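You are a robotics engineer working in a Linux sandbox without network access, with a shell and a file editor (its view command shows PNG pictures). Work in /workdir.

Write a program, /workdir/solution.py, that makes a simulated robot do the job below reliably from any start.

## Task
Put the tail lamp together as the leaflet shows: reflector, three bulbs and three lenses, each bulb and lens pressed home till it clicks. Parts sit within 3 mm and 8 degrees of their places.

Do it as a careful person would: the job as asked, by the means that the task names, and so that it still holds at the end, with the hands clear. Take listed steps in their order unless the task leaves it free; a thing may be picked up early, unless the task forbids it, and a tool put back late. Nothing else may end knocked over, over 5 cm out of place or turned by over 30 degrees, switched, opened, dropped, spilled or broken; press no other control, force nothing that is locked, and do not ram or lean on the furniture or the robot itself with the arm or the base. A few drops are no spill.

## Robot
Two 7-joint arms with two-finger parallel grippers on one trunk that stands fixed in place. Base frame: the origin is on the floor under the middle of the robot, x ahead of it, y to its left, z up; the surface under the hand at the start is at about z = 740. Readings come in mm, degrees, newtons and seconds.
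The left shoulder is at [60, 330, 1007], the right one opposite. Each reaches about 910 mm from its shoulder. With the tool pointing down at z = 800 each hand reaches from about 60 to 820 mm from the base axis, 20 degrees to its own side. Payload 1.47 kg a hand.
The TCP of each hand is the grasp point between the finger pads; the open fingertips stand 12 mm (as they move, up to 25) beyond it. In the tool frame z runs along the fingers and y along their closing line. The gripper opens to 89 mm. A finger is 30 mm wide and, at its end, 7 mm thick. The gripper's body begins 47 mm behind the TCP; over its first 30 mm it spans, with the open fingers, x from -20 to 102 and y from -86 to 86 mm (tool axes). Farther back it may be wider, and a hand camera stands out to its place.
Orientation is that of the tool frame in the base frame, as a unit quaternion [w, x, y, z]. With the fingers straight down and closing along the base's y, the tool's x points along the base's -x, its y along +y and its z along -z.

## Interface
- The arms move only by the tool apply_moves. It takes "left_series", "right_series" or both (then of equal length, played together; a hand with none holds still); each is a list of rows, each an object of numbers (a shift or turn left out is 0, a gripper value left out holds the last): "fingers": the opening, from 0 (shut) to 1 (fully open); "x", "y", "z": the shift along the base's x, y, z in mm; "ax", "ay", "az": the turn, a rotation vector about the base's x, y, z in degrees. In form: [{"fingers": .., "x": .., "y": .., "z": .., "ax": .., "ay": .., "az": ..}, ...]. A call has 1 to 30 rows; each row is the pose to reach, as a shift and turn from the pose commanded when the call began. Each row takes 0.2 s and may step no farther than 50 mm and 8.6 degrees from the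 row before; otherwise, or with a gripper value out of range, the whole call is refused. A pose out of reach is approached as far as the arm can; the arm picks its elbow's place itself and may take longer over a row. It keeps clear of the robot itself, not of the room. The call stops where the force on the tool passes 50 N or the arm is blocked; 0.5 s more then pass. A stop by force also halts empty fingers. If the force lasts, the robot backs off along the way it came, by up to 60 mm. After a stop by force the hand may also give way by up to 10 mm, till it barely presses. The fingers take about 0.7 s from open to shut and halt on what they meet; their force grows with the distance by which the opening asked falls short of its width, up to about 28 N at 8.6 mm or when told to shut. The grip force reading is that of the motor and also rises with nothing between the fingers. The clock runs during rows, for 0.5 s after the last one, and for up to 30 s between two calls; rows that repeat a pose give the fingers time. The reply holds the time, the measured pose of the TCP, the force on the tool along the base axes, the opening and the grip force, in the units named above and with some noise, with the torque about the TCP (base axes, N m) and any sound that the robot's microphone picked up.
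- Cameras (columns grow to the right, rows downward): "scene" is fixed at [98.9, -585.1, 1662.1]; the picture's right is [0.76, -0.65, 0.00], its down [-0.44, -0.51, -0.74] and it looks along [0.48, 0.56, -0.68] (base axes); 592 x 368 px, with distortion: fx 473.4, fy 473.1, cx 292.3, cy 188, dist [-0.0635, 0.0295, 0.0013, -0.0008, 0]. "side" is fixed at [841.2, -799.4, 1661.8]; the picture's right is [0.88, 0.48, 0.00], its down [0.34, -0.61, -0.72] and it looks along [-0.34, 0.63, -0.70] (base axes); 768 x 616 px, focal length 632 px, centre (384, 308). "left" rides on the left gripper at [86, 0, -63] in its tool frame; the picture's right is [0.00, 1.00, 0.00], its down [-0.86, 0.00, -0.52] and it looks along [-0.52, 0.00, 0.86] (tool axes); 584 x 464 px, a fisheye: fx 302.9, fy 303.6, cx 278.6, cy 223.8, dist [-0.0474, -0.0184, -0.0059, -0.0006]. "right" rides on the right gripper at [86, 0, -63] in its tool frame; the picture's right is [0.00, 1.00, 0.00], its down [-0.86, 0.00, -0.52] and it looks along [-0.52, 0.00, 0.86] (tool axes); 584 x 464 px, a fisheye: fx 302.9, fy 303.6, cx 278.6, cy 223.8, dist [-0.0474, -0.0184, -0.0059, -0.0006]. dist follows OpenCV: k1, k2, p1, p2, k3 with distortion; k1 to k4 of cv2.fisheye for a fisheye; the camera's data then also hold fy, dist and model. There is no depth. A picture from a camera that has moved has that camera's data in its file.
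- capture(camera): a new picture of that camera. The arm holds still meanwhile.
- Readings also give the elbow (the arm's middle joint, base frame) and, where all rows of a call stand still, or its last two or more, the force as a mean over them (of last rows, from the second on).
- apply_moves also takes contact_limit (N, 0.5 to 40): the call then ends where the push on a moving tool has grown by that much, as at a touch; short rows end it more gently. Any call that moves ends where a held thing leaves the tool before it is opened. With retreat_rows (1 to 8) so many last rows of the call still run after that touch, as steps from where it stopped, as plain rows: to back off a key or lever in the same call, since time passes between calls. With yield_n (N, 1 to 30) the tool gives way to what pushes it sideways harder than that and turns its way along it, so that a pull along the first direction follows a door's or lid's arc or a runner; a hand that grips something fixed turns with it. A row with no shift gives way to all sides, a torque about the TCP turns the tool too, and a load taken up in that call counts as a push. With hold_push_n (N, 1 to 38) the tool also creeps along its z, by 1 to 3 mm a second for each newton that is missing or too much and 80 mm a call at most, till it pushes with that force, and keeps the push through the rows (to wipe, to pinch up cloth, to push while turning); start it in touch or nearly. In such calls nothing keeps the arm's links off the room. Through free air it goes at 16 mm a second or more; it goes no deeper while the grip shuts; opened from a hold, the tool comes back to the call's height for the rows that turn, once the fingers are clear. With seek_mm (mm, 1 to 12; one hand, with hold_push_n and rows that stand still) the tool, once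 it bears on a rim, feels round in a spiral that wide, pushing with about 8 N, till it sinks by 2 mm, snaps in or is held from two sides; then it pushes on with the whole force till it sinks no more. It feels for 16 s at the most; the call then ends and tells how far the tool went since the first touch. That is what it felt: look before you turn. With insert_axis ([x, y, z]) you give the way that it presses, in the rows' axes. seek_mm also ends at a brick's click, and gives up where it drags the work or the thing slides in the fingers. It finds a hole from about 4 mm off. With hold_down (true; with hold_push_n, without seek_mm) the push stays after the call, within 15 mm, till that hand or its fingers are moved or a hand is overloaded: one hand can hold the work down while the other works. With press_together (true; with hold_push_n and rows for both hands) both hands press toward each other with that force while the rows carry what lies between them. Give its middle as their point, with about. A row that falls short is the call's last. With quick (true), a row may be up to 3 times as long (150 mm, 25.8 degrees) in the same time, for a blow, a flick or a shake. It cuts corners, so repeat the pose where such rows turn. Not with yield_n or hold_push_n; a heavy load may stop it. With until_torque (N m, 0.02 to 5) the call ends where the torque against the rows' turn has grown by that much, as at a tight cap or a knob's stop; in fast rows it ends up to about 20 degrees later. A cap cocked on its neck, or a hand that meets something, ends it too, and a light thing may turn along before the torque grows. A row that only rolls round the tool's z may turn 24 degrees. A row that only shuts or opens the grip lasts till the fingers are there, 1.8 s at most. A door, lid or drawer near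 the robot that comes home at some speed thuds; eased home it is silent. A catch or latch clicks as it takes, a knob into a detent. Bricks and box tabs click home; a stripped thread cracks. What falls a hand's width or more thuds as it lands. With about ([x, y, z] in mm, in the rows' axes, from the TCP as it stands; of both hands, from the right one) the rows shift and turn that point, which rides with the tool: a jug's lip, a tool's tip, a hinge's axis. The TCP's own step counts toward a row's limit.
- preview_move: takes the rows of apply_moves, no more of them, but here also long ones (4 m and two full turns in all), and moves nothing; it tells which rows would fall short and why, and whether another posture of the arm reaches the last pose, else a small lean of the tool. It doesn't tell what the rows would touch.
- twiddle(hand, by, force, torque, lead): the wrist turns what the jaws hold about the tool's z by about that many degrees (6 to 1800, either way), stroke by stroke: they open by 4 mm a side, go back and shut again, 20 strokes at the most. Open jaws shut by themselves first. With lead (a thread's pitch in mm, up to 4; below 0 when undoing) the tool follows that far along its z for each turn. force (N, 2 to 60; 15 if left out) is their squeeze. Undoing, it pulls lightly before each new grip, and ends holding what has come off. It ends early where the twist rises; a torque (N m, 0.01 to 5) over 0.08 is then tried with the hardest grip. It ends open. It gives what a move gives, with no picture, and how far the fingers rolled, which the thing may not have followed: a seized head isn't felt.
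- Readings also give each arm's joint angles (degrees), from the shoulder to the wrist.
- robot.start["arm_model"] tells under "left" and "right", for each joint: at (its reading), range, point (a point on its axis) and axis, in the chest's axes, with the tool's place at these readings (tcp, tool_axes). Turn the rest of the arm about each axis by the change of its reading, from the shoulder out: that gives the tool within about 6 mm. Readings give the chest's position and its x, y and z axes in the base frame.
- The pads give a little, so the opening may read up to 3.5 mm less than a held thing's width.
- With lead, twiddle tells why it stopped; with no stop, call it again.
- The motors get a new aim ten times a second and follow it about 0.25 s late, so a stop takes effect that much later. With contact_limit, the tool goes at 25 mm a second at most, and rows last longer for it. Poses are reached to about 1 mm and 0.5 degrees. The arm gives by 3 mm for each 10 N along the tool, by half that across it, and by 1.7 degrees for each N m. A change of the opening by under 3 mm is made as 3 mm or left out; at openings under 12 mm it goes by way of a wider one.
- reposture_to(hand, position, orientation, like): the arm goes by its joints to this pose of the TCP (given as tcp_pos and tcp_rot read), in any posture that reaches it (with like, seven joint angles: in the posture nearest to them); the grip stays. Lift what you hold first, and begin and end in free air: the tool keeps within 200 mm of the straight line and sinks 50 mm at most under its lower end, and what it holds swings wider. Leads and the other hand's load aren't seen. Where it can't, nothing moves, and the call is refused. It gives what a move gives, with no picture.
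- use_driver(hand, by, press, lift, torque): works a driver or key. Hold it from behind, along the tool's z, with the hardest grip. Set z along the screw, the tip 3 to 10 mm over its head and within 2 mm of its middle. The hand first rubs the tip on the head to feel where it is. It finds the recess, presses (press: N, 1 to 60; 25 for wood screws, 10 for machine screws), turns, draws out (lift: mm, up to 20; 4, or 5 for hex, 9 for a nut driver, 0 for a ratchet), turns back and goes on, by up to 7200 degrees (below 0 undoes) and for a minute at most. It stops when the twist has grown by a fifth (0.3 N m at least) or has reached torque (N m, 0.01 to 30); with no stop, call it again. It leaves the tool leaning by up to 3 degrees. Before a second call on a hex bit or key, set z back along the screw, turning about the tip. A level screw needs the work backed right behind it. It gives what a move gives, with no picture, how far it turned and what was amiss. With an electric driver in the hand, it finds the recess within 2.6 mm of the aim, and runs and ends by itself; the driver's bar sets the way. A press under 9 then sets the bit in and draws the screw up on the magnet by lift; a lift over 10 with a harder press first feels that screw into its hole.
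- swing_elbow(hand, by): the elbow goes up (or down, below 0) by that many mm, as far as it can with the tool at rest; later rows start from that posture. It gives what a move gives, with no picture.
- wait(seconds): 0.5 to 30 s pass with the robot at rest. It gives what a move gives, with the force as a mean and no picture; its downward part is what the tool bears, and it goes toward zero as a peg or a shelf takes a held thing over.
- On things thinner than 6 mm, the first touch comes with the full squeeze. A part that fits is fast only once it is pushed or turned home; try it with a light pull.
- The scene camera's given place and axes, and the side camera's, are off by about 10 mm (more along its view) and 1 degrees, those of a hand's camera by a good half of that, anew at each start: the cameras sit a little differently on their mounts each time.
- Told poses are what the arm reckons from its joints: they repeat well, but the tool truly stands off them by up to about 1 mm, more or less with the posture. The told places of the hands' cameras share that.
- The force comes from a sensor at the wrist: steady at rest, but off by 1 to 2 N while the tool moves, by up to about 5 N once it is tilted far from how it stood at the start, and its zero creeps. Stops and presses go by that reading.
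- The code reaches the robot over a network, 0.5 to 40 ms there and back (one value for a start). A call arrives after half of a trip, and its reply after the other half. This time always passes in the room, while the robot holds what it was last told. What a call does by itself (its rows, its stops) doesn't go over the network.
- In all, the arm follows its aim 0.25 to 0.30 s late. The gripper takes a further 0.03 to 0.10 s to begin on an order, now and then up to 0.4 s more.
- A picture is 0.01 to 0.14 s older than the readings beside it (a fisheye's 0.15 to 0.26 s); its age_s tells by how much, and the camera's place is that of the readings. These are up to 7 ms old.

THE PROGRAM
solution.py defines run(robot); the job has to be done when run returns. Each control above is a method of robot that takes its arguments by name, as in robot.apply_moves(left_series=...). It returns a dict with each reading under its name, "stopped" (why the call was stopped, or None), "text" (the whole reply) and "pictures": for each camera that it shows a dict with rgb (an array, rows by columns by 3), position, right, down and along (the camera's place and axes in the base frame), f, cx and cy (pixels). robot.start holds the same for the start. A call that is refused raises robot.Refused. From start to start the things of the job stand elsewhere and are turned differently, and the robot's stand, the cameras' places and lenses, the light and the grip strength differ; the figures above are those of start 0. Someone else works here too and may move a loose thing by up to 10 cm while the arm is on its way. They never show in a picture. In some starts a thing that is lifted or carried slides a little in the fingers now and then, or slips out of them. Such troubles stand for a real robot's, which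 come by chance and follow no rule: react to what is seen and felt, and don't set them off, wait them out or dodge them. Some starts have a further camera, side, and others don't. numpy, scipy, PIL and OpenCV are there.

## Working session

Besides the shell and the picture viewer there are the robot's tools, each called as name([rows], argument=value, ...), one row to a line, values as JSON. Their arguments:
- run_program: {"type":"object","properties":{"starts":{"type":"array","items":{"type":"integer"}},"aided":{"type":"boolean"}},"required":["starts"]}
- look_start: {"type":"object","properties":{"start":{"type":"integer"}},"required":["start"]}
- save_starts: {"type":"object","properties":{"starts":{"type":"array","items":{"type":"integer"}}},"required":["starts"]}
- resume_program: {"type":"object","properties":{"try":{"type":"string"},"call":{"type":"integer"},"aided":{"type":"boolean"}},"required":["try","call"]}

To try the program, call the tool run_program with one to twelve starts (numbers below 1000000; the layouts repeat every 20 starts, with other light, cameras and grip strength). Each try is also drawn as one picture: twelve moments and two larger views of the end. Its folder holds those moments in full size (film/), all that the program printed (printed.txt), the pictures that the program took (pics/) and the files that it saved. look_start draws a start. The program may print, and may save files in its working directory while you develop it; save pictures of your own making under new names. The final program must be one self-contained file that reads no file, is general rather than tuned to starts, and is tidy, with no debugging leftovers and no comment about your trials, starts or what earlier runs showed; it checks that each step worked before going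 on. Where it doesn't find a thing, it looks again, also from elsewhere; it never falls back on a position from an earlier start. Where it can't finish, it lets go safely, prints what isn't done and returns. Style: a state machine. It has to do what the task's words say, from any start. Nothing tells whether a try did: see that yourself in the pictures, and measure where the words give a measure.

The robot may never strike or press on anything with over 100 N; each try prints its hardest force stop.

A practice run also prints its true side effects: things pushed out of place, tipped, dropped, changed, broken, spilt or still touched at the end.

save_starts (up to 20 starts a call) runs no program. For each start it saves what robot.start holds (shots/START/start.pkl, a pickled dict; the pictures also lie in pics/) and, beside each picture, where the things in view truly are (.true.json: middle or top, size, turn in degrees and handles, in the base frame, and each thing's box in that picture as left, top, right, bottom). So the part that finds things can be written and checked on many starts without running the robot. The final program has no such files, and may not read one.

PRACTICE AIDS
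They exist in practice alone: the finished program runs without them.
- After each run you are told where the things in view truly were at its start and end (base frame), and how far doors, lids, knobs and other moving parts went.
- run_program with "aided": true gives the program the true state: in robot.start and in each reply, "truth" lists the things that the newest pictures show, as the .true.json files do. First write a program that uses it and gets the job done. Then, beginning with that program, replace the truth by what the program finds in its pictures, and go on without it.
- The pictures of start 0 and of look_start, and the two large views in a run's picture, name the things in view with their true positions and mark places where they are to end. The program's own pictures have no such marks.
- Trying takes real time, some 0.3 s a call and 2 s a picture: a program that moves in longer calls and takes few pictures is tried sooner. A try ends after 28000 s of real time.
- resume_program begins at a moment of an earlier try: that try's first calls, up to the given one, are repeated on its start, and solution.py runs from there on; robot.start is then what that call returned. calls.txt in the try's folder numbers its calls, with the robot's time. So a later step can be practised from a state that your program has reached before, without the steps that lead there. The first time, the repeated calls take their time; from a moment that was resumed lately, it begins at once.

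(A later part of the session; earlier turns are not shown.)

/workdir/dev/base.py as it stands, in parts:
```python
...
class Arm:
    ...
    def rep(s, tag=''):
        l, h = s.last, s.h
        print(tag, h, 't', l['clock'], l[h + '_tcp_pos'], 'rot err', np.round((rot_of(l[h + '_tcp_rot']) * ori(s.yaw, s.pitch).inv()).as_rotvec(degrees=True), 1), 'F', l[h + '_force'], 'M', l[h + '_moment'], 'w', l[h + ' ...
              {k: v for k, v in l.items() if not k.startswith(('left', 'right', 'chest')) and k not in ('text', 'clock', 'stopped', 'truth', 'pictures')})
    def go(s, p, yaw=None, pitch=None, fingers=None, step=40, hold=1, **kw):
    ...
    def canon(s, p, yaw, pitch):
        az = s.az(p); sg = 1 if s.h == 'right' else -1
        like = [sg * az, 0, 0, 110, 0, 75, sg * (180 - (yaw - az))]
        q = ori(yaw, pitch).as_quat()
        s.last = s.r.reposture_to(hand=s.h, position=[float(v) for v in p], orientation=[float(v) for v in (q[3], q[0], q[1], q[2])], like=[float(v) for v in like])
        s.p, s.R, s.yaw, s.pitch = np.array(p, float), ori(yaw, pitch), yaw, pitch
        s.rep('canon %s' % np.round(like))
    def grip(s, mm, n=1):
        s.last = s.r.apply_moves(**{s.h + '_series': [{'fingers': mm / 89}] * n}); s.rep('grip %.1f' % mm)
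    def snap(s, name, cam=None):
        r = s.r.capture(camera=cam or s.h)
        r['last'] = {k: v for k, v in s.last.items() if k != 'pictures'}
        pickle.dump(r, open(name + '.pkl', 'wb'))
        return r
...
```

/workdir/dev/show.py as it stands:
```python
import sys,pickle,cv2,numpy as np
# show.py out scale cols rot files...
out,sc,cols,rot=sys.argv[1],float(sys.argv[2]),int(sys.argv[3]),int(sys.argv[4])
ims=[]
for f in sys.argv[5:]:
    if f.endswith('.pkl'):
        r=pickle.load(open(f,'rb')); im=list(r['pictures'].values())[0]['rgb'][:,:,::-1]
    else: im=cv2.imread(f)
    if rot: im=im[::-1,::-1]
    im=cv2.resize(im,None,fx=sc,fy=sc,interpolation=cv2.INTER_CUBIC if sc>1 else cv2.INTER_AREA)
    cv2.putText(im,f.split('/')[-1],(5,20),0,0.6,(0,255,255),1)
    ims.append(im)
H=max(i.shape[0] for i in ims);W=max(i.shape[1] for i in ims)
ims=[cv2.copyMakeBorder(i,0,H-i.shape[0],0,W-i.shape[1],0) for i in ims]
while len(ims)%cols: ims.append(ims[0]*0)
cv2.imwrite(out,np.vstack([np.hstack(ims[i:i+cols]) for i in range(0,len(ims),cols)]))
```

```bash
cd /workdir && d=runs/004_start0; python3 dev/show.py pics/v1.png 1.1 3 1 $d/{a5,a8,a13,b1,b2,b4,s0,s1,s3}.pkl
cat > dev/t2.py <<'E'
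import pickle,glob,numpy as np
from scipy.spatial.transform import Rotation as Rot
for f in sorted(glob.glob('runs/004_start0/*.pkl')):
    r=pickle.load(open(f,'rb')); h=list(r['pictures'])[0]; p=r['pictures'][h]; l=r['last']
    q=l[h+'_tcp_rot']; R=Rot.from_quat([q[1],q[2],q[3],q[0]])
    C=np.array([p['right'],p['down'],p['along']]).T
    M=R.as_matrix().T@C
    if f.endswith('a0.pkl') or f.endswith('r0.pkl'): M0=M
    print(f[-7:],h,np.round(R.inv().apply(p['position']-l[h+'_tcp_pos']),1),np.round(Rot.from_matrix(M@np.array([[0,1,0],[-.8565,0,-.5162],[-.5162,0,.8565]])).as_rotvec(degrees=True),2),p['age_s'])
E
python3 dev/t2.py
```

```text
/a0.pkl left [ 86.4  -0.1 -63.9] [-0.   -0.12 -0.04] 0.194
/a1.pkl left [ 86.4  -0.1 -63.8] [ 0.01 -0.11 -0.06] 0.21
a10.pkl left [ 86.1  -0.2 -64. ] [-0.1  -0.06 -0.06] 0.186
a11.pkl left [ 86.3  -0.2 -63.9] [-0.11 -0.11 -0.09] 0.205
a12.pkl left [ 86.   -0.4 -63.8] [-0.13 -0.13 -0.09] 0.189
a13.pkl left [ 86.    0.1 -63.8] [-0.03 -0.13 -0.03] 0.207
a14.pkl left [ 85.9  -0.1 -63.8] [-0.11 -0.06  0.06] 0.192
/a2.pkl left [ 86.7   0.3 -63.8] [ 0.06 -0.15 -0.02] 0.194
/a3.pkl left [ 86.2   0.  -64. ] [ 0.05 -0.04  0.01] 0.212
/a4.pkl left [ 86.1   0.  -63.9] [ 0.04 -0.08 -0.05] 0.196
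/a5.pkl left [ 86.4   0.3 -64. ] [ 0.15 -0.02  0.01] 0.18
/a6.pkl left [ 86.1   0.1 -64. ] [ 0.08 -0.03 -0.  ] 0.199
/a7.pkl left [ 86.7   0.2 -63.6] [ 0.11 -0.07 -0.07] 0.184
/a8.pkl left [ 86.5   0.  -64. ] [-0.01 -0.03 -0.04] 0.202
/a9.pkl left [ 86.1  -0.1 -64. ] [-0.08  0.   -0.09] 0.211
/b0.pkl left [ 86.4   0.2 -63.9] [ 0.03 -0.08 -0.01] 0.198
/b1.pkl left [ 85.7   0.1 -64.2] [ 0.07 -0.09 -0.03] 0.2
/b2.pkl left [ 85.9   0.1 -63.8] [ 0.09 -0.1  -0.06] 0.18
/b3.pkl left [ 86.   -0.2 -64. ] [-0.05 -0.14 -0.04] 0.196
/b4.pkl left [ 85.8  -0.1 -63.8] [-0.   -0.09 -0.05] 0.212
/r0.pkl right [ 84.7  -1.  -63.1] [ 0.1  -0.01 -0.03] 0.185
/r1.pkl right [ 85.   -0.8 -62.9] [-0.03 -0.15  0.02] 0.201
/r2.pkl right [ 84.9  -0.7 -62.2] [ 0.02 -0.14 -0.05] 0.184
/r3.pkl right [ 85.8  -1.6 -63.1] [ 0.08 -0.04 -0.07] 0.172
/r4.pkl right [ 87.9   0.1 -62.2] [ 0.12  0.02 -0.1 ] 0.197
/s0.pkl right [ 84.5  -0.5 -63. ] [ 0.09 -0.08 -0.08] 0.191
/s1.pkl right [ 84.6  -0.3 -62.6] [ 0.06 -0.01 -0.08] 0.174
/s2.pkl right [ 84.9  -1.3 -62.6] [ 0.   -0.07 -0.05] 0.175
/s3.pkl right [ 85.9  -2.1 -62.5] [-0.   -0.06 -0.14] 0.191
```

View /workdir/pics/v1.png

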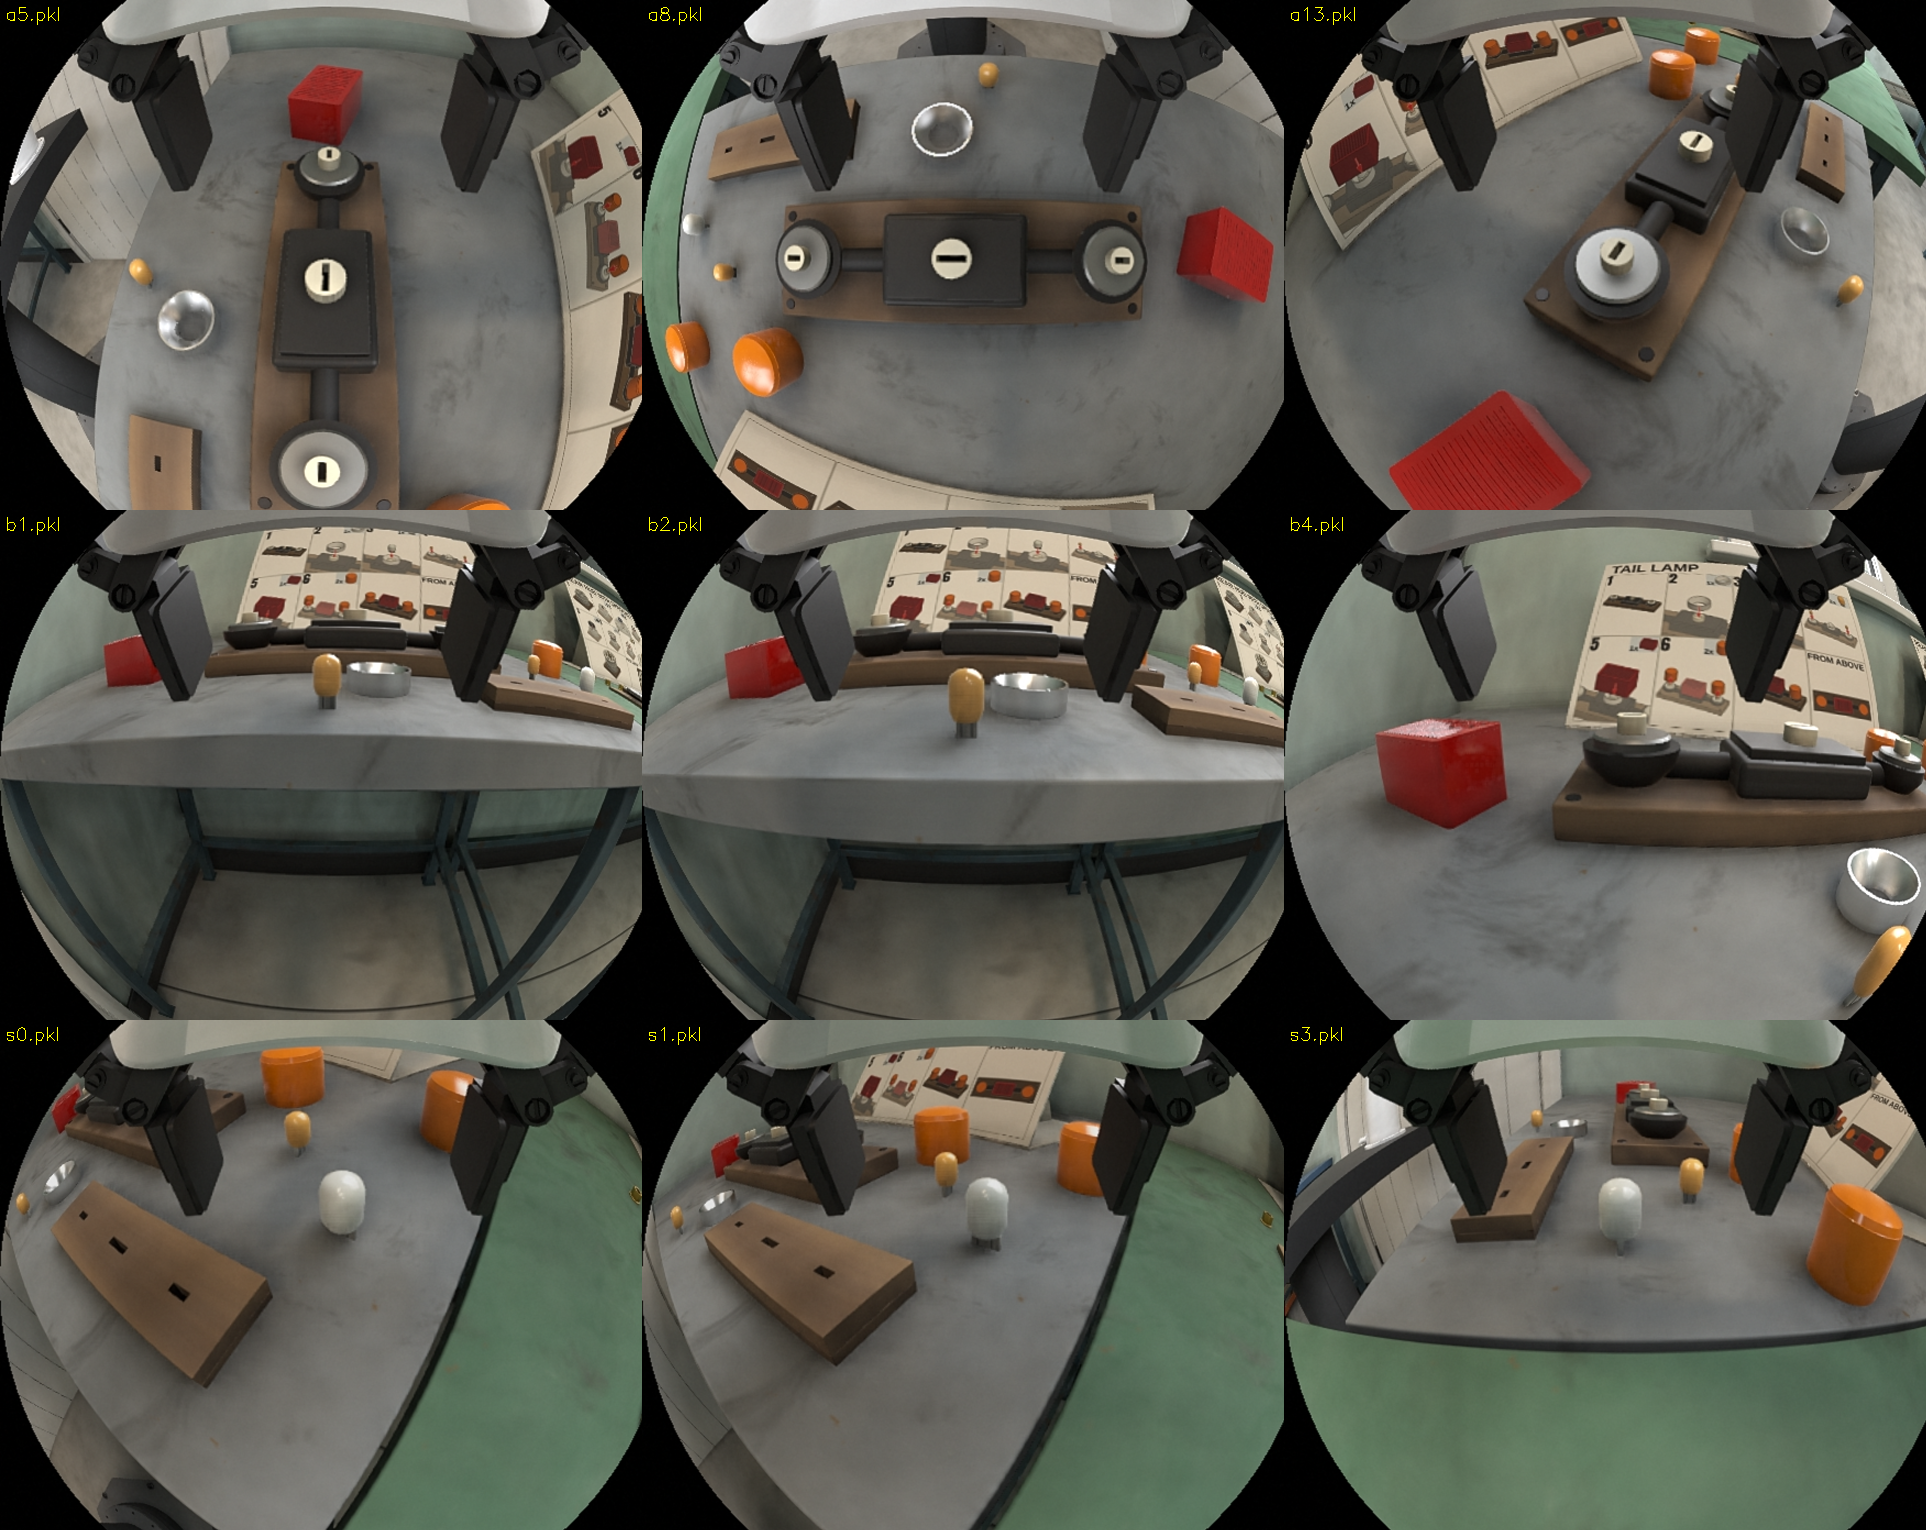

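```bash
cd /workdir && cat > dev/cam.py <<'E'
import pickle,glob,numpy as np,cv2
from scipy.spatial.transform import Rotation as Rot
MOUNT_R=np.array([[0,1,0],[-.8554,0,-.518],[-.518,0,.8554]]).T
MOUNT_R=Rot.from_matrix(MOUNT_R).as_matrix()
class View:
    def __init__(s,f,mode='cam'):
        r=pickle.load(open(f,'rb')); s.name=f.split('/')[-1][:-4]
        s.h=list(r['pictures'])[0]; p=r['pictures'][s.h]; l=r['last']; s.l=l
        s.rgb=p['rgb']; s.K=np.array([p['f'],p['fy'],p['cx'],p['cy']]); s.D=np.array(p['dist'])
        q=l[s.h+'_tcp_rot']; s.Rt=Rot.from_quat([q[1],q[2],q[3],q[0]]).as_matrix(); s.pt=np.array(l[s.h+'_tcp_pos'])
        if mode=='cam':
            s.R0=Rot.from_matrix(np.array([p['right'],p['down'],p['along']]).T).as_matrix(); s.p0=np.array(p['position'])
        else:
            s.R0=s.Rt@MOUNT_R; s.p0=s.pt+s.Rt@[86,0,-63]
        s.set(np.zeros(6)); s.truth=r.get('truth')
    def set(s,c):
        s.p=s.p0+s.R0@c[:3]; s.R=s.R0@Rot.from_rotvec(c[3:6],degrees=True).as_matrix()
    def proj(s,P):
        c=(np.asarray(P,float)-s.p)@s.R
        r=np.hypot(c[...,0],c[...,1])+1e-9; t=np.arctan2(r,c[...,2]); t2=t*t; D=s.D
        td=t*(1+t2*(D[0]+t2*(D[1]+t2*(D[2]+t2*D[3]))))
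        return c[...,:2]*(td/r)[...,None]*s.K[:2]+s.K[2:]
    def ray(s,uv):
        m=(np.asarray(uv,float)-s.K[2:])/s.K[:2]; td=np.linalg.norm(m,axis=-1)+1e-9; t=td.copy(); D=s.D
        for _ in range(10):
            t2=t*t; t=td/(1+t2*(D[0]+t2*(D[1]+t2*(D[2]+t2*D[3]))))
        return np.concatenate([m*(np.sin(t)/td)[...,None],np.cos(t)[...,None]],-1)@s.R.T
    def onz(s,uv,z):
        d=s.ray(uv); return s.p+d*((z-s.p[2])/d[...,2])[...,None]
    def patch(s,c,ex,ey,w,h,res):
        a=np.arange(-w/2,w/2,res)+res/2;b=np.arange(-h/2,h/2,res)+res/2
        P=np.array(c)+a[None,:,None]*np.array(ex)+b[:,None,None]*np.array(ey)
        uv=s.proj(P).astype(np.float32)
        return cv2.remap(s.rgb,uv[...,0],uv[...,1],cv2.INTER_CUBIC)
    def facing(s,c,w,h,res):
        d=np.array(c)-s.p; d/=np.linalg.norm(d); ex=np.cross(d,[0,0,1.]); ex/=np.linalg.norm(ex); ey=np.cross(d,ex)
        return s.patch(c,ex,ey,w,h,res)
def sheet(out,ims,cols,names=None):
    ims=[np.ascontiguousarray(i[:,:,::-1]) for i in ims]
    if names:
        for i,n in zip(ims,names): cv2.putText(i,str(n),(3,14),0,0.5,(0,255,255),1)
    H=max(i.shape[0] for i in ims);W=max(i.shape[1] for i in ims)
    ims=[cv2.copyMakeBorder(i,0,H-i.shape[0],0,W-i.shape[1],0) for i in ims]
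    while len(ims)%cols: ims.append(ims[0]*0)
    cv2.imwrite(out,np.vstack([np.hstack(ims[i:i+cols]) for i in range(0,len(ims),cols)]))
E
cat > dev/t3.py <<'E'
from cam import *
from scipy.optimize import least_squares
def blobs(v):
    g=v.rgb.astype(float); 
    m=((g[...,0]>185)&(g[...,1]>175)&(g[...,0]-g[...,2]>12)).astype(np.uint8)
    cs,hi=cv2.findContours(m,cv2.RETR_CCOMP,cv2.CHAIN_APPROX_NONE); out=[]
    for c,h in zip(cs,hi[0]):
        if h[3]>=0 and cv2.contourArea(c)>25:
            mm=np.zeros(m.shape,np.uint8); cv2.drawContours(mm,[c],-1,1,-1)
            w=mm*(1-m); ys,xs=np.nonzero(w)
            out.append((xs.mean(),ys.mean()))
    return np.array(out)
for mode in('cam','tcp'):
    V=[View(f,mode) for f in sorted(glob.glob('runs/004_start0/[ar]*.pkl'))]
    obs=[]
    for v in V:
        for b in blobs(v):
            P=v.onz(b,790)
            for k,y in enumerate((-35,60,155)):
                if np.hypot(P[0]-690,P[1]-y)<25: obs.append((v,k,b))
    def res(x):
        for v in V: v.set(x[9:15] if v.h=='left' else x[15:21])
        return np.concatenate([v.proj(x[3*k:3*k+3])-b for v,k,b in obs])
    x0=np.r_[690,-35,790,690,60,790,690,155,790,np.zeros(12)]
    s=least_squares(res,x0,loss='soft_l1')
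    print(mode,len(obs),np.round(s.x,2),np.median(np.abs(s.fun)),np.sqrt(np.mean(s.fun**2)))
E
PYTHONPATH=dev python3 dev/t3.py
```

```text
Traceback (most recent call last):
  File "/workdir/dev/t3.py", line 1, in <module>
    from cam import *
  File "/workdir/dev/cam.py", line 1, in <module>
    import pickle,glob,numpy as np,cv2
ModuleNotFoundError: No module named 'cv2'
```

```bash
cd /workdir && echo $PYTHONPATH; python3 dev/t3.py
```

```text
cam 44 [ 6.9078e+02 -4.9860e+01  7.9658e+02  6.8954e+02  4.9400e+01  7.9607e+02
  6.8827e+02  1.4878e+02  7.9633e+02 -5.7300e+00 -2.2400e+00 -9.2000e-01
 -4.3000e-01  4.0000e-01 -1.2500e+00 -5.0400e+00  5.5800e+00 -7.3200e+00
  1.7100e+00  2.1600e+00 -7.7000e-01] 0.22623816553155507 0.6580495262254071
tcp 44 [ 6.8992e+02 -5.0450e+01  7.9552e+02  6.8932e+02  4.9360e+01  7.9544e+02
  6.8866e+02  1.4919e+02  7.9574e+02 -5.0300e+00 -2.3500e+00 -2.0900e+00
 -3.8000e-01  2.1000e-01 -1.0000e+00 -7.3000e-01  1.9100e+00 -4.5900e+00
  9.2000e-01  5.9000e-01 -2.9000e-01] 0.2307090274975394 0.39982894755726484
```

```bash
cd /workdir && cat > dev/t4.py <<'E'
from cam import *
cal={'left':np.array([-5.03,-2.35,-2.09,-.38,.21,-1.0]),'right':np.array([-.73,1.91,-4.59,.92,.59,-.29])}
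def V(n):
    v=View(f'runs/004_start0/{n}.pkl','tcp'); v.set(cal[v.h]); return v
def grid(im,w,h,res,step=10):
    im=im.copy()
    for k in range(-30,31):
        x=int(round((k*step+w/2)/res));y=int(round((k*step+h/2)/res))
        cv2.line(im,(x,0),(x,8 if k else 20),(0,255,0),1);cv2.line(im,(0,y),(8 if k else 20,y),(0,255,0),1)
    return im
ims=[]
for n,c,w,h,res in (('a8',[689.3,49.4,795.5],110,80,.18),('a14',[688.7,149.2,795.5],110,80,.18)):
    ims.append(grid(V(n).patch(c,[0,-1,0],[-1,0,0],w,h,res),w,h,res))
for n,c,w,h,res in (('b3',[689.3,49.4,780],110,80,.18),('b4',[688.7,149.2,780],110,80,.18)):
    ims.append(grid(V(n).patch(c,[0,-1,0],[0,0,-1],w,h,res),w,h,res))
for n,c in (('b2',[548,71,760]),('s3',[656,-214,760]),('s1',[656,-214,760])):
    v=V(n); d=np.array(c)-v.p; ex=np.cross(d,[0,0,1]); ex/=np.linalg.norm(ex)
    ims.append(grid(v.patch(c,ex,[0,0,-1],55,44,.1),55,44,.1,5))
v=V('b2');c=[594,38,750]; d=np.array(c)-v.p; ex=np.cross(d,[0,0,1]); ex/=np.linalg.norm(ex)
ims.append(grid(v.patch(c,ex,[0,0,-1],55,44,.1),55,44,.1,5))
ims.append(grid(V('a5').patch([594,38,756],[0,-1,0],[-1,0,0],55,44,.1),55,44,.1,5))
sheet('pics/v1.png',ims,3)
E
python3 dev/t4.py
```

```text
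(no output)
```

View /workdir/pics/v1.png

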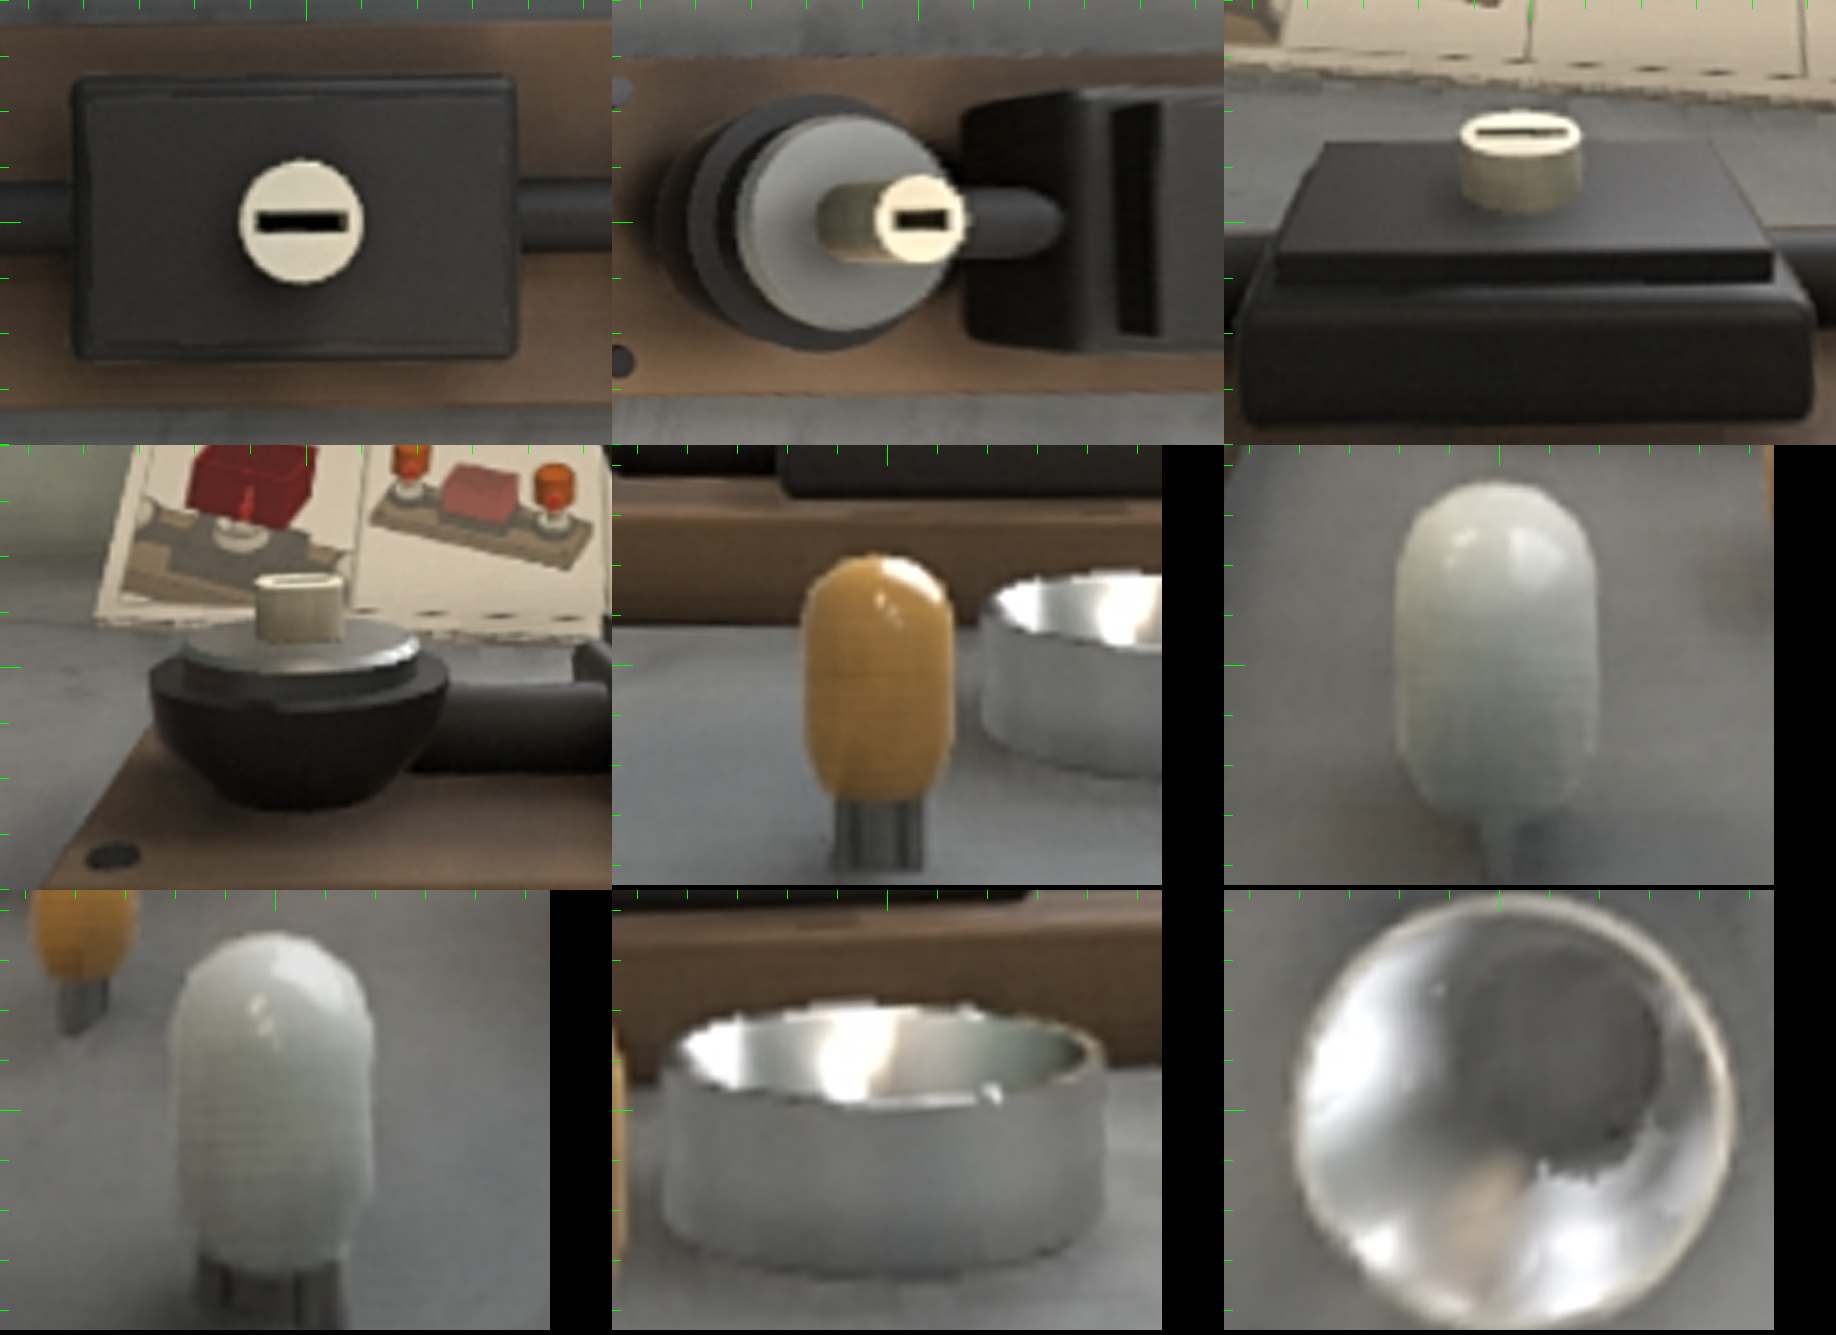

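```bash
cd /workdir && cat > dev/edge.py <<'E'
from cam import *
from scipy.optimize import least_squares
from scipy.ndimage import gaussian_filter1d
def circle(c,r,n):
    a=np.linspace(0,2*np.pi,n,endpoint=False); u=np.stack([np.cos(a),np.sin(a),0*a],1)
    return np.array(c)+r*u, np.stack([-np.sin(a),np.cos(a),0*a],1)
def rect(c,l,w,nl,nw,m=0.8):
    P=[];T=[]
    for s in(1,-1):
        for t in np.linspace(-m,m,nl): P.append([t*l/2,-s*w/2,0]);T.append([s,0,0])
        for t in (np.linspace(-m,m,nw) if nw>1 else [0]): P.append([s*l/2,t*w/2,0]);T.append([0,s,0])
    return np.array(c)+np.array(P),np.array(T,float)
def seek(v,img,P,T,reach,pol):
    uv=v.proj(P); t=v.proj(P+.1*T)-uv; t/=np.linalg.norm(t,axis=1)[:,None]+1e-9
    n=np.stack([-t[:,1],t[:,0]],1)   # outward seen from above
    s=np.arange(-reach-2,reach+2.01,.25)
    q=(uv[:,None]+s[None,:,None]*n[:,None]).astype(np.float32)
    pr=sum(cv2.remap(img,q[...,0]+np.float32(k*t[:,:1]),q[...,1]+np.float32(k*t[:,1:]),cv2.INTER_CUBIC) for k in(-.7,0,.7))/3
    g=gaussian_filter1d(pr,2.5,axis=1,order=1)*4
    g=np.where(pol[:,None]==0,np.abs(g),-g*pol[:,None])
    k=8+np.argmax(g[:,8:-8],1); i=np.arange(len(k))
    a,b,c=g[i,k-1],g[i,k],g[i,k+1]
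    ok=(b>=a)&(b>=c)
    off=s[k]+.25*np.clip((a-c)/(2*(a-2*b+c)-1e-9),-1,1)
    return uv+off[:,None]*n,n,b*ok
E
cat > dev/t5.py <<'E'
from edge import *
import sys
names=['R_mid','R_side','L_mid','L_side','W_mid','W_side','pitch','sx','sy','sz','sr','plx','ply','plz','disc_r','disc_z','bl','bw','bz']
d0=np.array([11,8,16.5,10,4,4,100,126,30,-38,3.5,80,48,-12,21,-12,270,80,-38.])
def model(d):
    D=dict(zip(names,d)); out=[]
    for k in(-1,0,1):
        c=[k*D['pitch'],0,0]; t='side' if k else 'mid'
        out.append((*circle(c,D['R_'+t],24),1,'top'))
        out.append((*rect(c,D['L_'+t],D['W_'+t],4 if k else 7,1,.6),-1,'slot'))
        if k: out.append((*circle([k*D['pitch'],0,D['disc_z']],D['disc_r'],24),1,'disc'))
    for a in(1,-1):
        for b in (1,-1): out.append((*circle([a*D['sx'],b*D['sy'],D['sz']],D['sr'],8),2,'screw'))
    out.append((*rect([0,0,D['bz']],D['bl'],D['bw'],12,4,.95),3,'board'))
    out.append((*rect([0,0,D['plz']],D['plx'],D['ply'],8,5,.85),0,'plinth'))
    return np.vstack([o[0] for o in out]),np.vstack([o[1] for o in out]),np.concatenate([[o[2]]*len(o[0]) for o in out]),np.concatenate([[o[3]]*len(o[0]) for o in out])
V=[View(f,'tcp') for f in sorted(glob.glob('runs/004_start0/a*.pkl'))]
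def place(x,P,T):
    R=Rot.from_euler('z',x[3],degrees=True).as_matrix(); return P@R.T+x[:3],T@R.T
v=V[[u.name for u in V].index('a8')]; v.set(np.array([-5.03,-2.35,-2.09,-.38,.21,-1.0]))
im=v.patch([689.3,49.4,757.5],[0,1,0],[1,0,0],300,110,.2)
P,T,pol,kind=model(d0); Pw,Tw=place(np.array([689.3,49.4,795.5,90]),P,T)
big=cv2.resize(v.rgb,None,fx=3,fy=3,interpolation=cv2.INTER_CUBIC)
for u in v.proj(Pw): cv2.circle(big,tuple(np.round(u*3+1).astype(int)),1,(0,255,0),-1)
sheet('pics/v1.png',[im,big[450:1000,200:1650]],1)
E
python3 dev/t5.py
```

```text
(no output)
```

View /workdir/pics/v1.png

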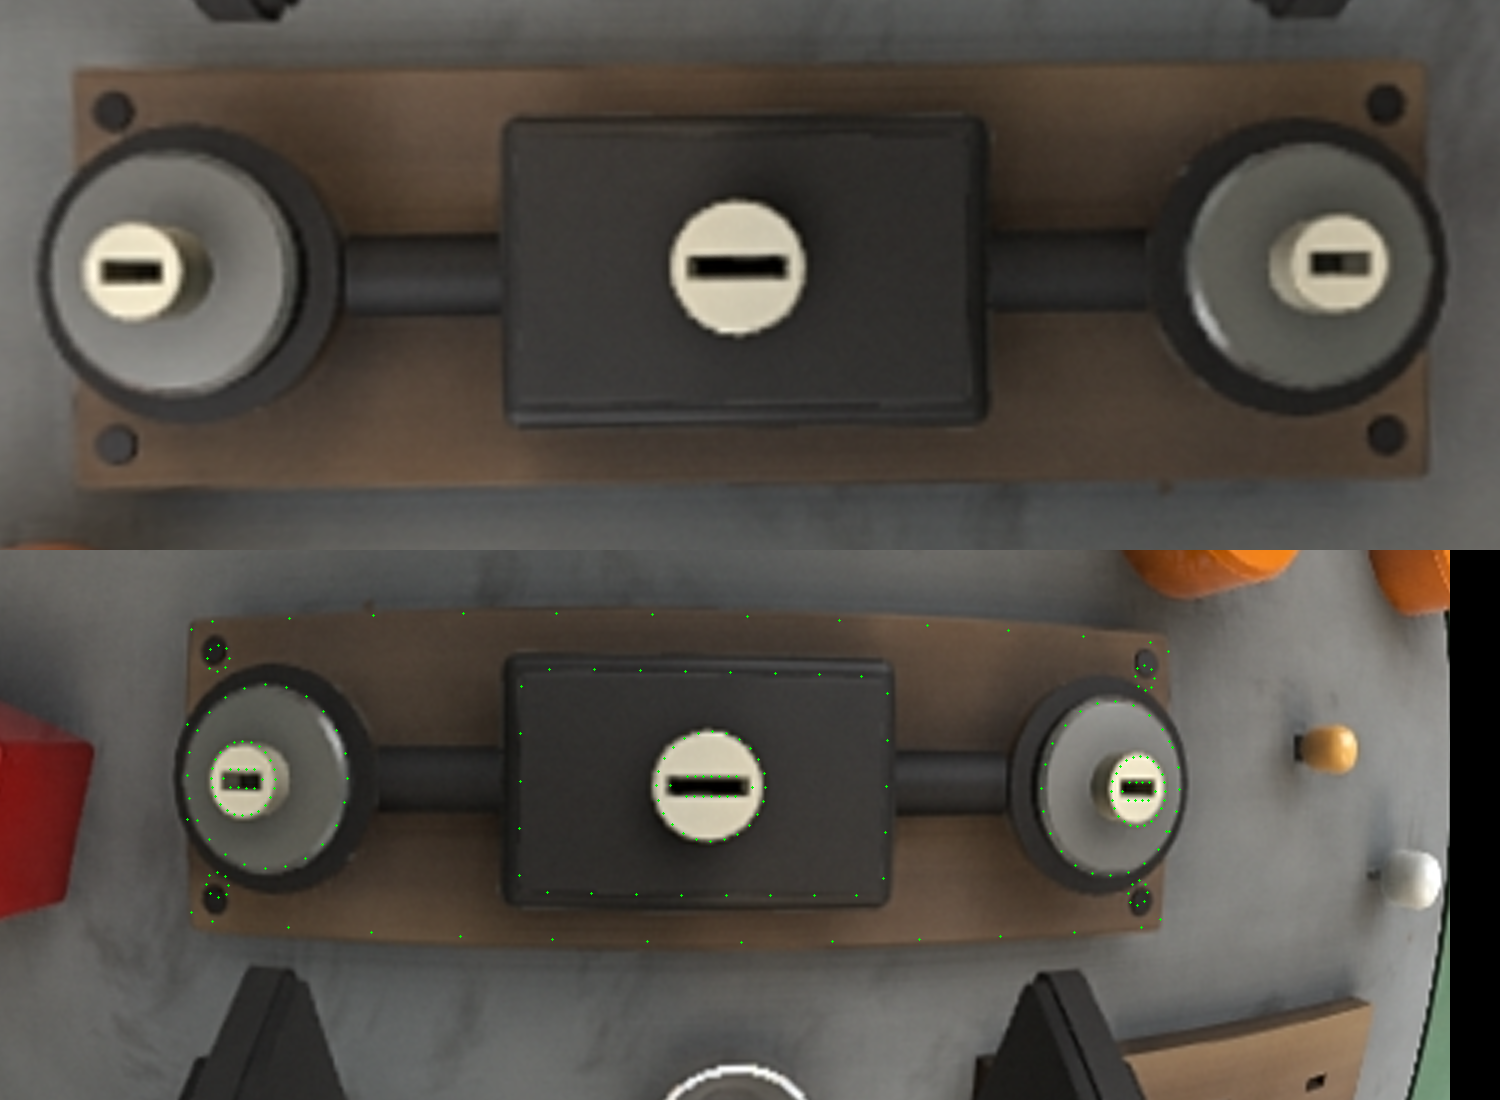

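```bash
cd /workdir && python3 - <<'E'
s=open('dev/t5.py').read()
s=s[:s.index("v=V[[u.name")]
s=s.replace("100,126,30,-38,3.5,80,48,-12,21,-12,270,80,-38.","100,127,33,-38,4,80,48,-12,21,-12,270,84,-38.")
s+='''
for v in V:
    f=v.rgb.astype(np.float32); v.lum=f.mean(2); v.chr=(f[...,0]-f[...,2])/(v.lum+15)*150
    v.mask=np.zeros(v.lum.shape,np.uint8)
    cv2.fillPoly(v.mask,[np.array([[150,285],[190,285],[190,464],[40,464],[90,380]]),np.array([[385,285],[425,285],[540,400],[540,464],[385,464]])],1); v.mask[420:]=1
    yy,xx=np.mgrid[:464,:584]; v.mask[np.hypot(xx-278,yy-224)>280]=1
def run(V,x,free,intr=False,perview=False):
  K0=V[0].K.copy()
  for it,reach in enumerate((3,2,1.5,1.5)):
    obs=[]
    P,T,pol,kind=model(x[14:14+len(d0)]); Pw,Tw=place(x,P,T)
    for v in V:
        v.set(x[4:10]); v.K=K0+x[10:14]
        uv=v.proj(Pw); ij=np.clip(np.round(uv).astype(int),0,[583,463]); ok=(v.mask[ij[:,1],ij[:,0]]==0)&(uv[:,0]>5)&(uv[:,1]>5)&(uv[:,0]<578)
        q,n,st=seek(v,v.lum,Pw,Tw,reach,np.where(np.abs(pol)==1,pol,0))
        q2,_,st2=seek(v,v.chr,Pw,Tw,reach,np.where(pol==3,1,-1))
        c=pol>=2; q[c]=q2[c]; st[c]=st2[c]
        ok&=st>np.where(np.isin(kind,['top','slot']),12,4)
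        obs.append((ok,q,n))
    def res(y,split=False):
        z=x.copy(); z[free]=y
        Pw,_=place(z,*model(z[14:14+len(d0)])[:2]); out=[]
        for v,(ok,q,n) in zip(V,obs):
            v.set(z[4:10]); v.K=K0+z[10:14]
            out.append((((v.proj(Pw)-q)*n).sum(1))[ok])
        return out if split else np.concatenate(out)
    s=least_squares(res,x[free],loss='cauchy',f_scale=.4); x=x.copy(); x[free]=s.x
  r=res(s.x,True); kk=np.concatenate([kind[o[0]] for o in obs]); ra=np.concatenate(r)
  print('pose',x[:4].round(2),'cal',x[4:10].round(2),'K',x[10:14].round(2)); print({n:round(float(a),2) for n,a in zip(names,x[14:])})
  print({k:(int((kk==k).sum()),round(float(np.median(np.abs(ra[kk==k]))),2)) for k in set(kk)})
  # per view shift
  Pw,_=place(x,*model(x[14:])[:2])
  for v,(ok,q,n) in zip(V,obs):
      f=lambda d:(((v.proj(Pw+d)-q)*n).sum(1))[ok]
      s=least_squares(f,np.zeros(3),loss='cauchy',f_scale=.4); print('  ',v.name,s.x.round(2),round(np.median(np.abs(s.fun)),2),end=';')
  print()
  for v in V: v.K=K0
  return x
x=np.r_[689.3,49.4,795.5,90,-5.03,-2.35,-2.09,-.38,.21,-1.0,0,0,0,0,d0]
x=run(V,x,list(range(10))+list(range(14,len(x))))
x=run(V,x,list(range(len(x))))
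'''
open('dev/t5.py','w').write(s)
E
python3 dev/t5.py
```

```text
pose [689.11  49.38 795.96  90.03] cal [-4.45 -1.95 -2.03 -0.28  0.04 -0.7 ] K [0. 0. 0. 0.]
{'R_mid': 10.93, 'R_side': 7.88, 'L_mid': 16.55, 'L_side': 9.94, 'W_mid': 3.73, 'W_side': 3.76, 'pitch': 99.65, 'sx': 125.38, 'sy': 32.81, 'sz': -35.53, 'sr': 3.21, 'plx': 78.34, 'ply': 46.76, 'plz': -9.98, 'disc_r': 21.42, 'disc_z': -11.62, 'bl': 269.75, 'bw': 84.07, 'bz': -37.91}
{np.str_('disc'): (563, 0.26), np.str_('board'): (344, 0.28), np.str_('slot'): (510, 0.17), np.str_('screw'): (360, 0.46), np.str_('plinth'): (299, 0.39), np.str_('top'): (929, 0.2)}
   a0 [-0.26 -0.04 -0.14] 0.14;   a1 [-0.1   0.06  0.06] 0.19;   a10 [-0.    0.15 -0.01] 0.15;   a11 [-0.01 -0.18  0.22] 0.18;   a12 [-0.07  0.03  0.07] 0.24;   a13 [-0.07  0.34  0.22] 0.19;   a14 [0.14 0.43 0.4 ] 0.26;   a2 [-0.08 -0.11  0.22] 0.21;   a3 [ 0.12 -0.01  0.02] 0.2;   a4 [-0.02 -0.07  0.  ] 0.18;   a5 [ 0.    0.16 -0.17] 0.2;   a6 [-0.12 -0.18 -0.38] 0.15;   a7 [-0.16 -0.11 -0.28] 0.18;   a8 [ 0.06  0.63 -0.23] 0.15;   a9 [ 0.03 -0.06  0.1 ] 0.17;
pose [689.11  49.38 795.97  90.03] cal [-4.43 -1.97 -2.39 -0.5   0.03 -0.7 ] K [ 0.48  0.56 -0.02  1.1 ]
{'R_mid': 10.94, 'R_side': 7.89, 'L_mid': 16.56, 'L_side': 9.93, 'W_mid': 3.73, 'W_side': 3.76, 'pitch': 99.65, 'sx': 125.36, 'sy': 32.81, 'sz': -35.58, 'sr': 3.21, 'plx': 78.33, 'ply': 46.74, 'plz': -9.95, 'disc_r': 21.42, 'disc_z': -11.65, 'bl': 269.62, 'bw': 84.05, 'bz': -37.9}
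{np.str_('disc'): (562, 0.26), np.str_('board'): (344, 0.26), np.str_('slot'): (510, 0.17), np.str_('screw'): (361, 0.44), np.str_('plinth'): (300, 0.39), np.str_('top'): (929, 0.21)}
   a0 [-0.17 -0.04 -0.23] 0.15;   a1 [-0.09  0.06  0.04] 0.19;   a10 [0.01 0.16 0.02] 0.15;   a11 [-0.01 -0.17  0.26] 0.16;   a12 [-0.11  0.1   0.14] 0.24;   a13 [-0.05  0.29  0.16] 0.19;   a14 [0.14 0.37 0.38] 0.26;   a2 [-0.09 -0.11  0.2 ] 0.22;   a3 [ 0.12 -0.01  0.03] 0.2;   a4 [-0.03 -0.08  0.03] 0.18;   a5 [ 0.    0.14 -0.11] 0.2;   a6 [-0.1  -0.18 -0.37] 0.16;   a7 [-0.15 -0.1  -0.28] 0.15;   a8 [ 0.06  0.64 -0.24] 0.16;   a9 [ 0.03 -0.06  0.1 ] 0.17;
```

```bash
cd /workdir && python3 - <<'E'
s=open('dev/base.py').read()
s=s.replace("""'j', l[h + '_joint angles'], l['stopped'],""","""l['stopped'],""").replace("""print(tag, h, 't', l['clock'],""","""print(tag, '|',""").replace("'rot err', ","")
s+='''
    def fine(s, p, n=2):
        p = np.array(p, float)
        for _ in range(n):
            e = p - s.last[s.h + '_tcp_pos']
            if np.abs(e).max() < .15: break
            s.last = s.r.apply_moves(**{s.h + '_series': [dict(zip('xyz', map(float, e)))] * 2})
            s.rep('fine')
        s.p = p
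    def down(s, dz, limit=3, n=None):
        n = n or int(np.ceil(abs(dz) / 1.5))
        s.last = s.r.apply_moves(**{s.h + '_series': [{'z': -dz * (i + 1) / n} for i in range(n)]}, contact_limit=limit)
        s.rep('down %.0f' % dz); s.say(); s.p = np.array(s.last[s.h + '_tcp_pos'])
    def push(s, f, n=8, **kw):
        s.last = s.r.apply_moves(**{s.h + '_series': [{}] * n}, hold_push_n=f, **kw)
        s.rep('push %.0f' % f); s.say(); s.p = np.array(s.last[s.h + '_tcp_pos'])
    def say(s):
        t = [l for l in s.last['text'].split('\\n') if not l.startswith(('left', 'right', 'chest'))]
        print('     ', t)
    def truth(s, *names):
        r = s.r.capture(camera='scene')
        print('   TRUTH', [(t['name'], t['centre'], t.get('yaw'), t.get('tilt')) for t in r['truth'] if any(n in t['name'] for n in names)])
'''
open('dev/base.py','w').write(s)
E
cat > dev/ex1.py <<'E'
def run(robot):
    L = Arm(robot, 'left')
    L.canon([450, 200, 1000], 10, 0)
    L.go([560, 180, 800], 0, 0)
    for w in (89, 70, 54, 44, 30, 15, 0):
        L.go([560, 180, 775], fingers=w / 89, hold=4); L.snap('w%d' % w); L.down(30, 3)
    L.go([560, 180, 850])
    L.go([594, 38, 850], 0, 0, fingers=60 / 89)
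    L.go([594, 38, 765]); L.snap('r0')
    L.grip(0); L.snap('r1')
    L.go([594, 38, 850]); L.snap('r2')
    L.go([689.1, 49.4, 850])
    L.go([689.1, 49.4, 826]); L.fine([689.1, 49.4, 826]); L.snap('r3')
    L.down(22, 3); L.snap('r4')
    L.grip(58); L.go([689.1, 49.4, 860]); L.snap('r5'); L.truth('refl')
    L.go([548, 71, 860], 4, 0, fingers=35 / 89)
    L.go([548, 71, 775]); L.snap('b0')
    L.grip(0); L.snap('b1')
    L.go([548, 71, 850]); L.snap('b2'); L.truth('indicator bulb')
    L.go([689.1, 149.2, 850], 0, 0)
    L.go([689.1, 149.2, 835]); L.fine([689.1, 149.2, 835]); L.snap('b3')
    L.down(15, 2); L.snap('b4'); L.truth('indicator bulb')
    for f in (4, 8, 12, 16, 20): L.push(f)
    L.snap('b5'); L.truth('indicator bulb')
    L.grip(35); L.go([689.1, 149.2, 880]); L.snap('b6'); L.truth('indicator bulb')
    L.go([686, 278, 880], 72, 0, fingers=1)
    L.go([686, 278, 785]); L.snap('l0'); L.grip(0); L.snap('l1')
    L.go([686, 278, 900]); L.snap('l2')
    L.go([689.1, 49.4, 900], 90, 0)
    L.go([689.1, 49.4, 836]); L.fine([689.1, 49.4, 836]); L.snap('l3')
    L.down(15, 2); L.snap('l4'); L.truth('tail')
    for f in (4, 8, 12, 16, 20, 25, 30): L.push(f)
    L.snap('l5'); L.truth('tail')
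    L.grip(89); L.go([689.1, 49.4, 900]); L.snap('l6'); L.truth('tail')
E
cat dev/base.py dev/ex1.py > solution.py
```

```text
(no output)
```

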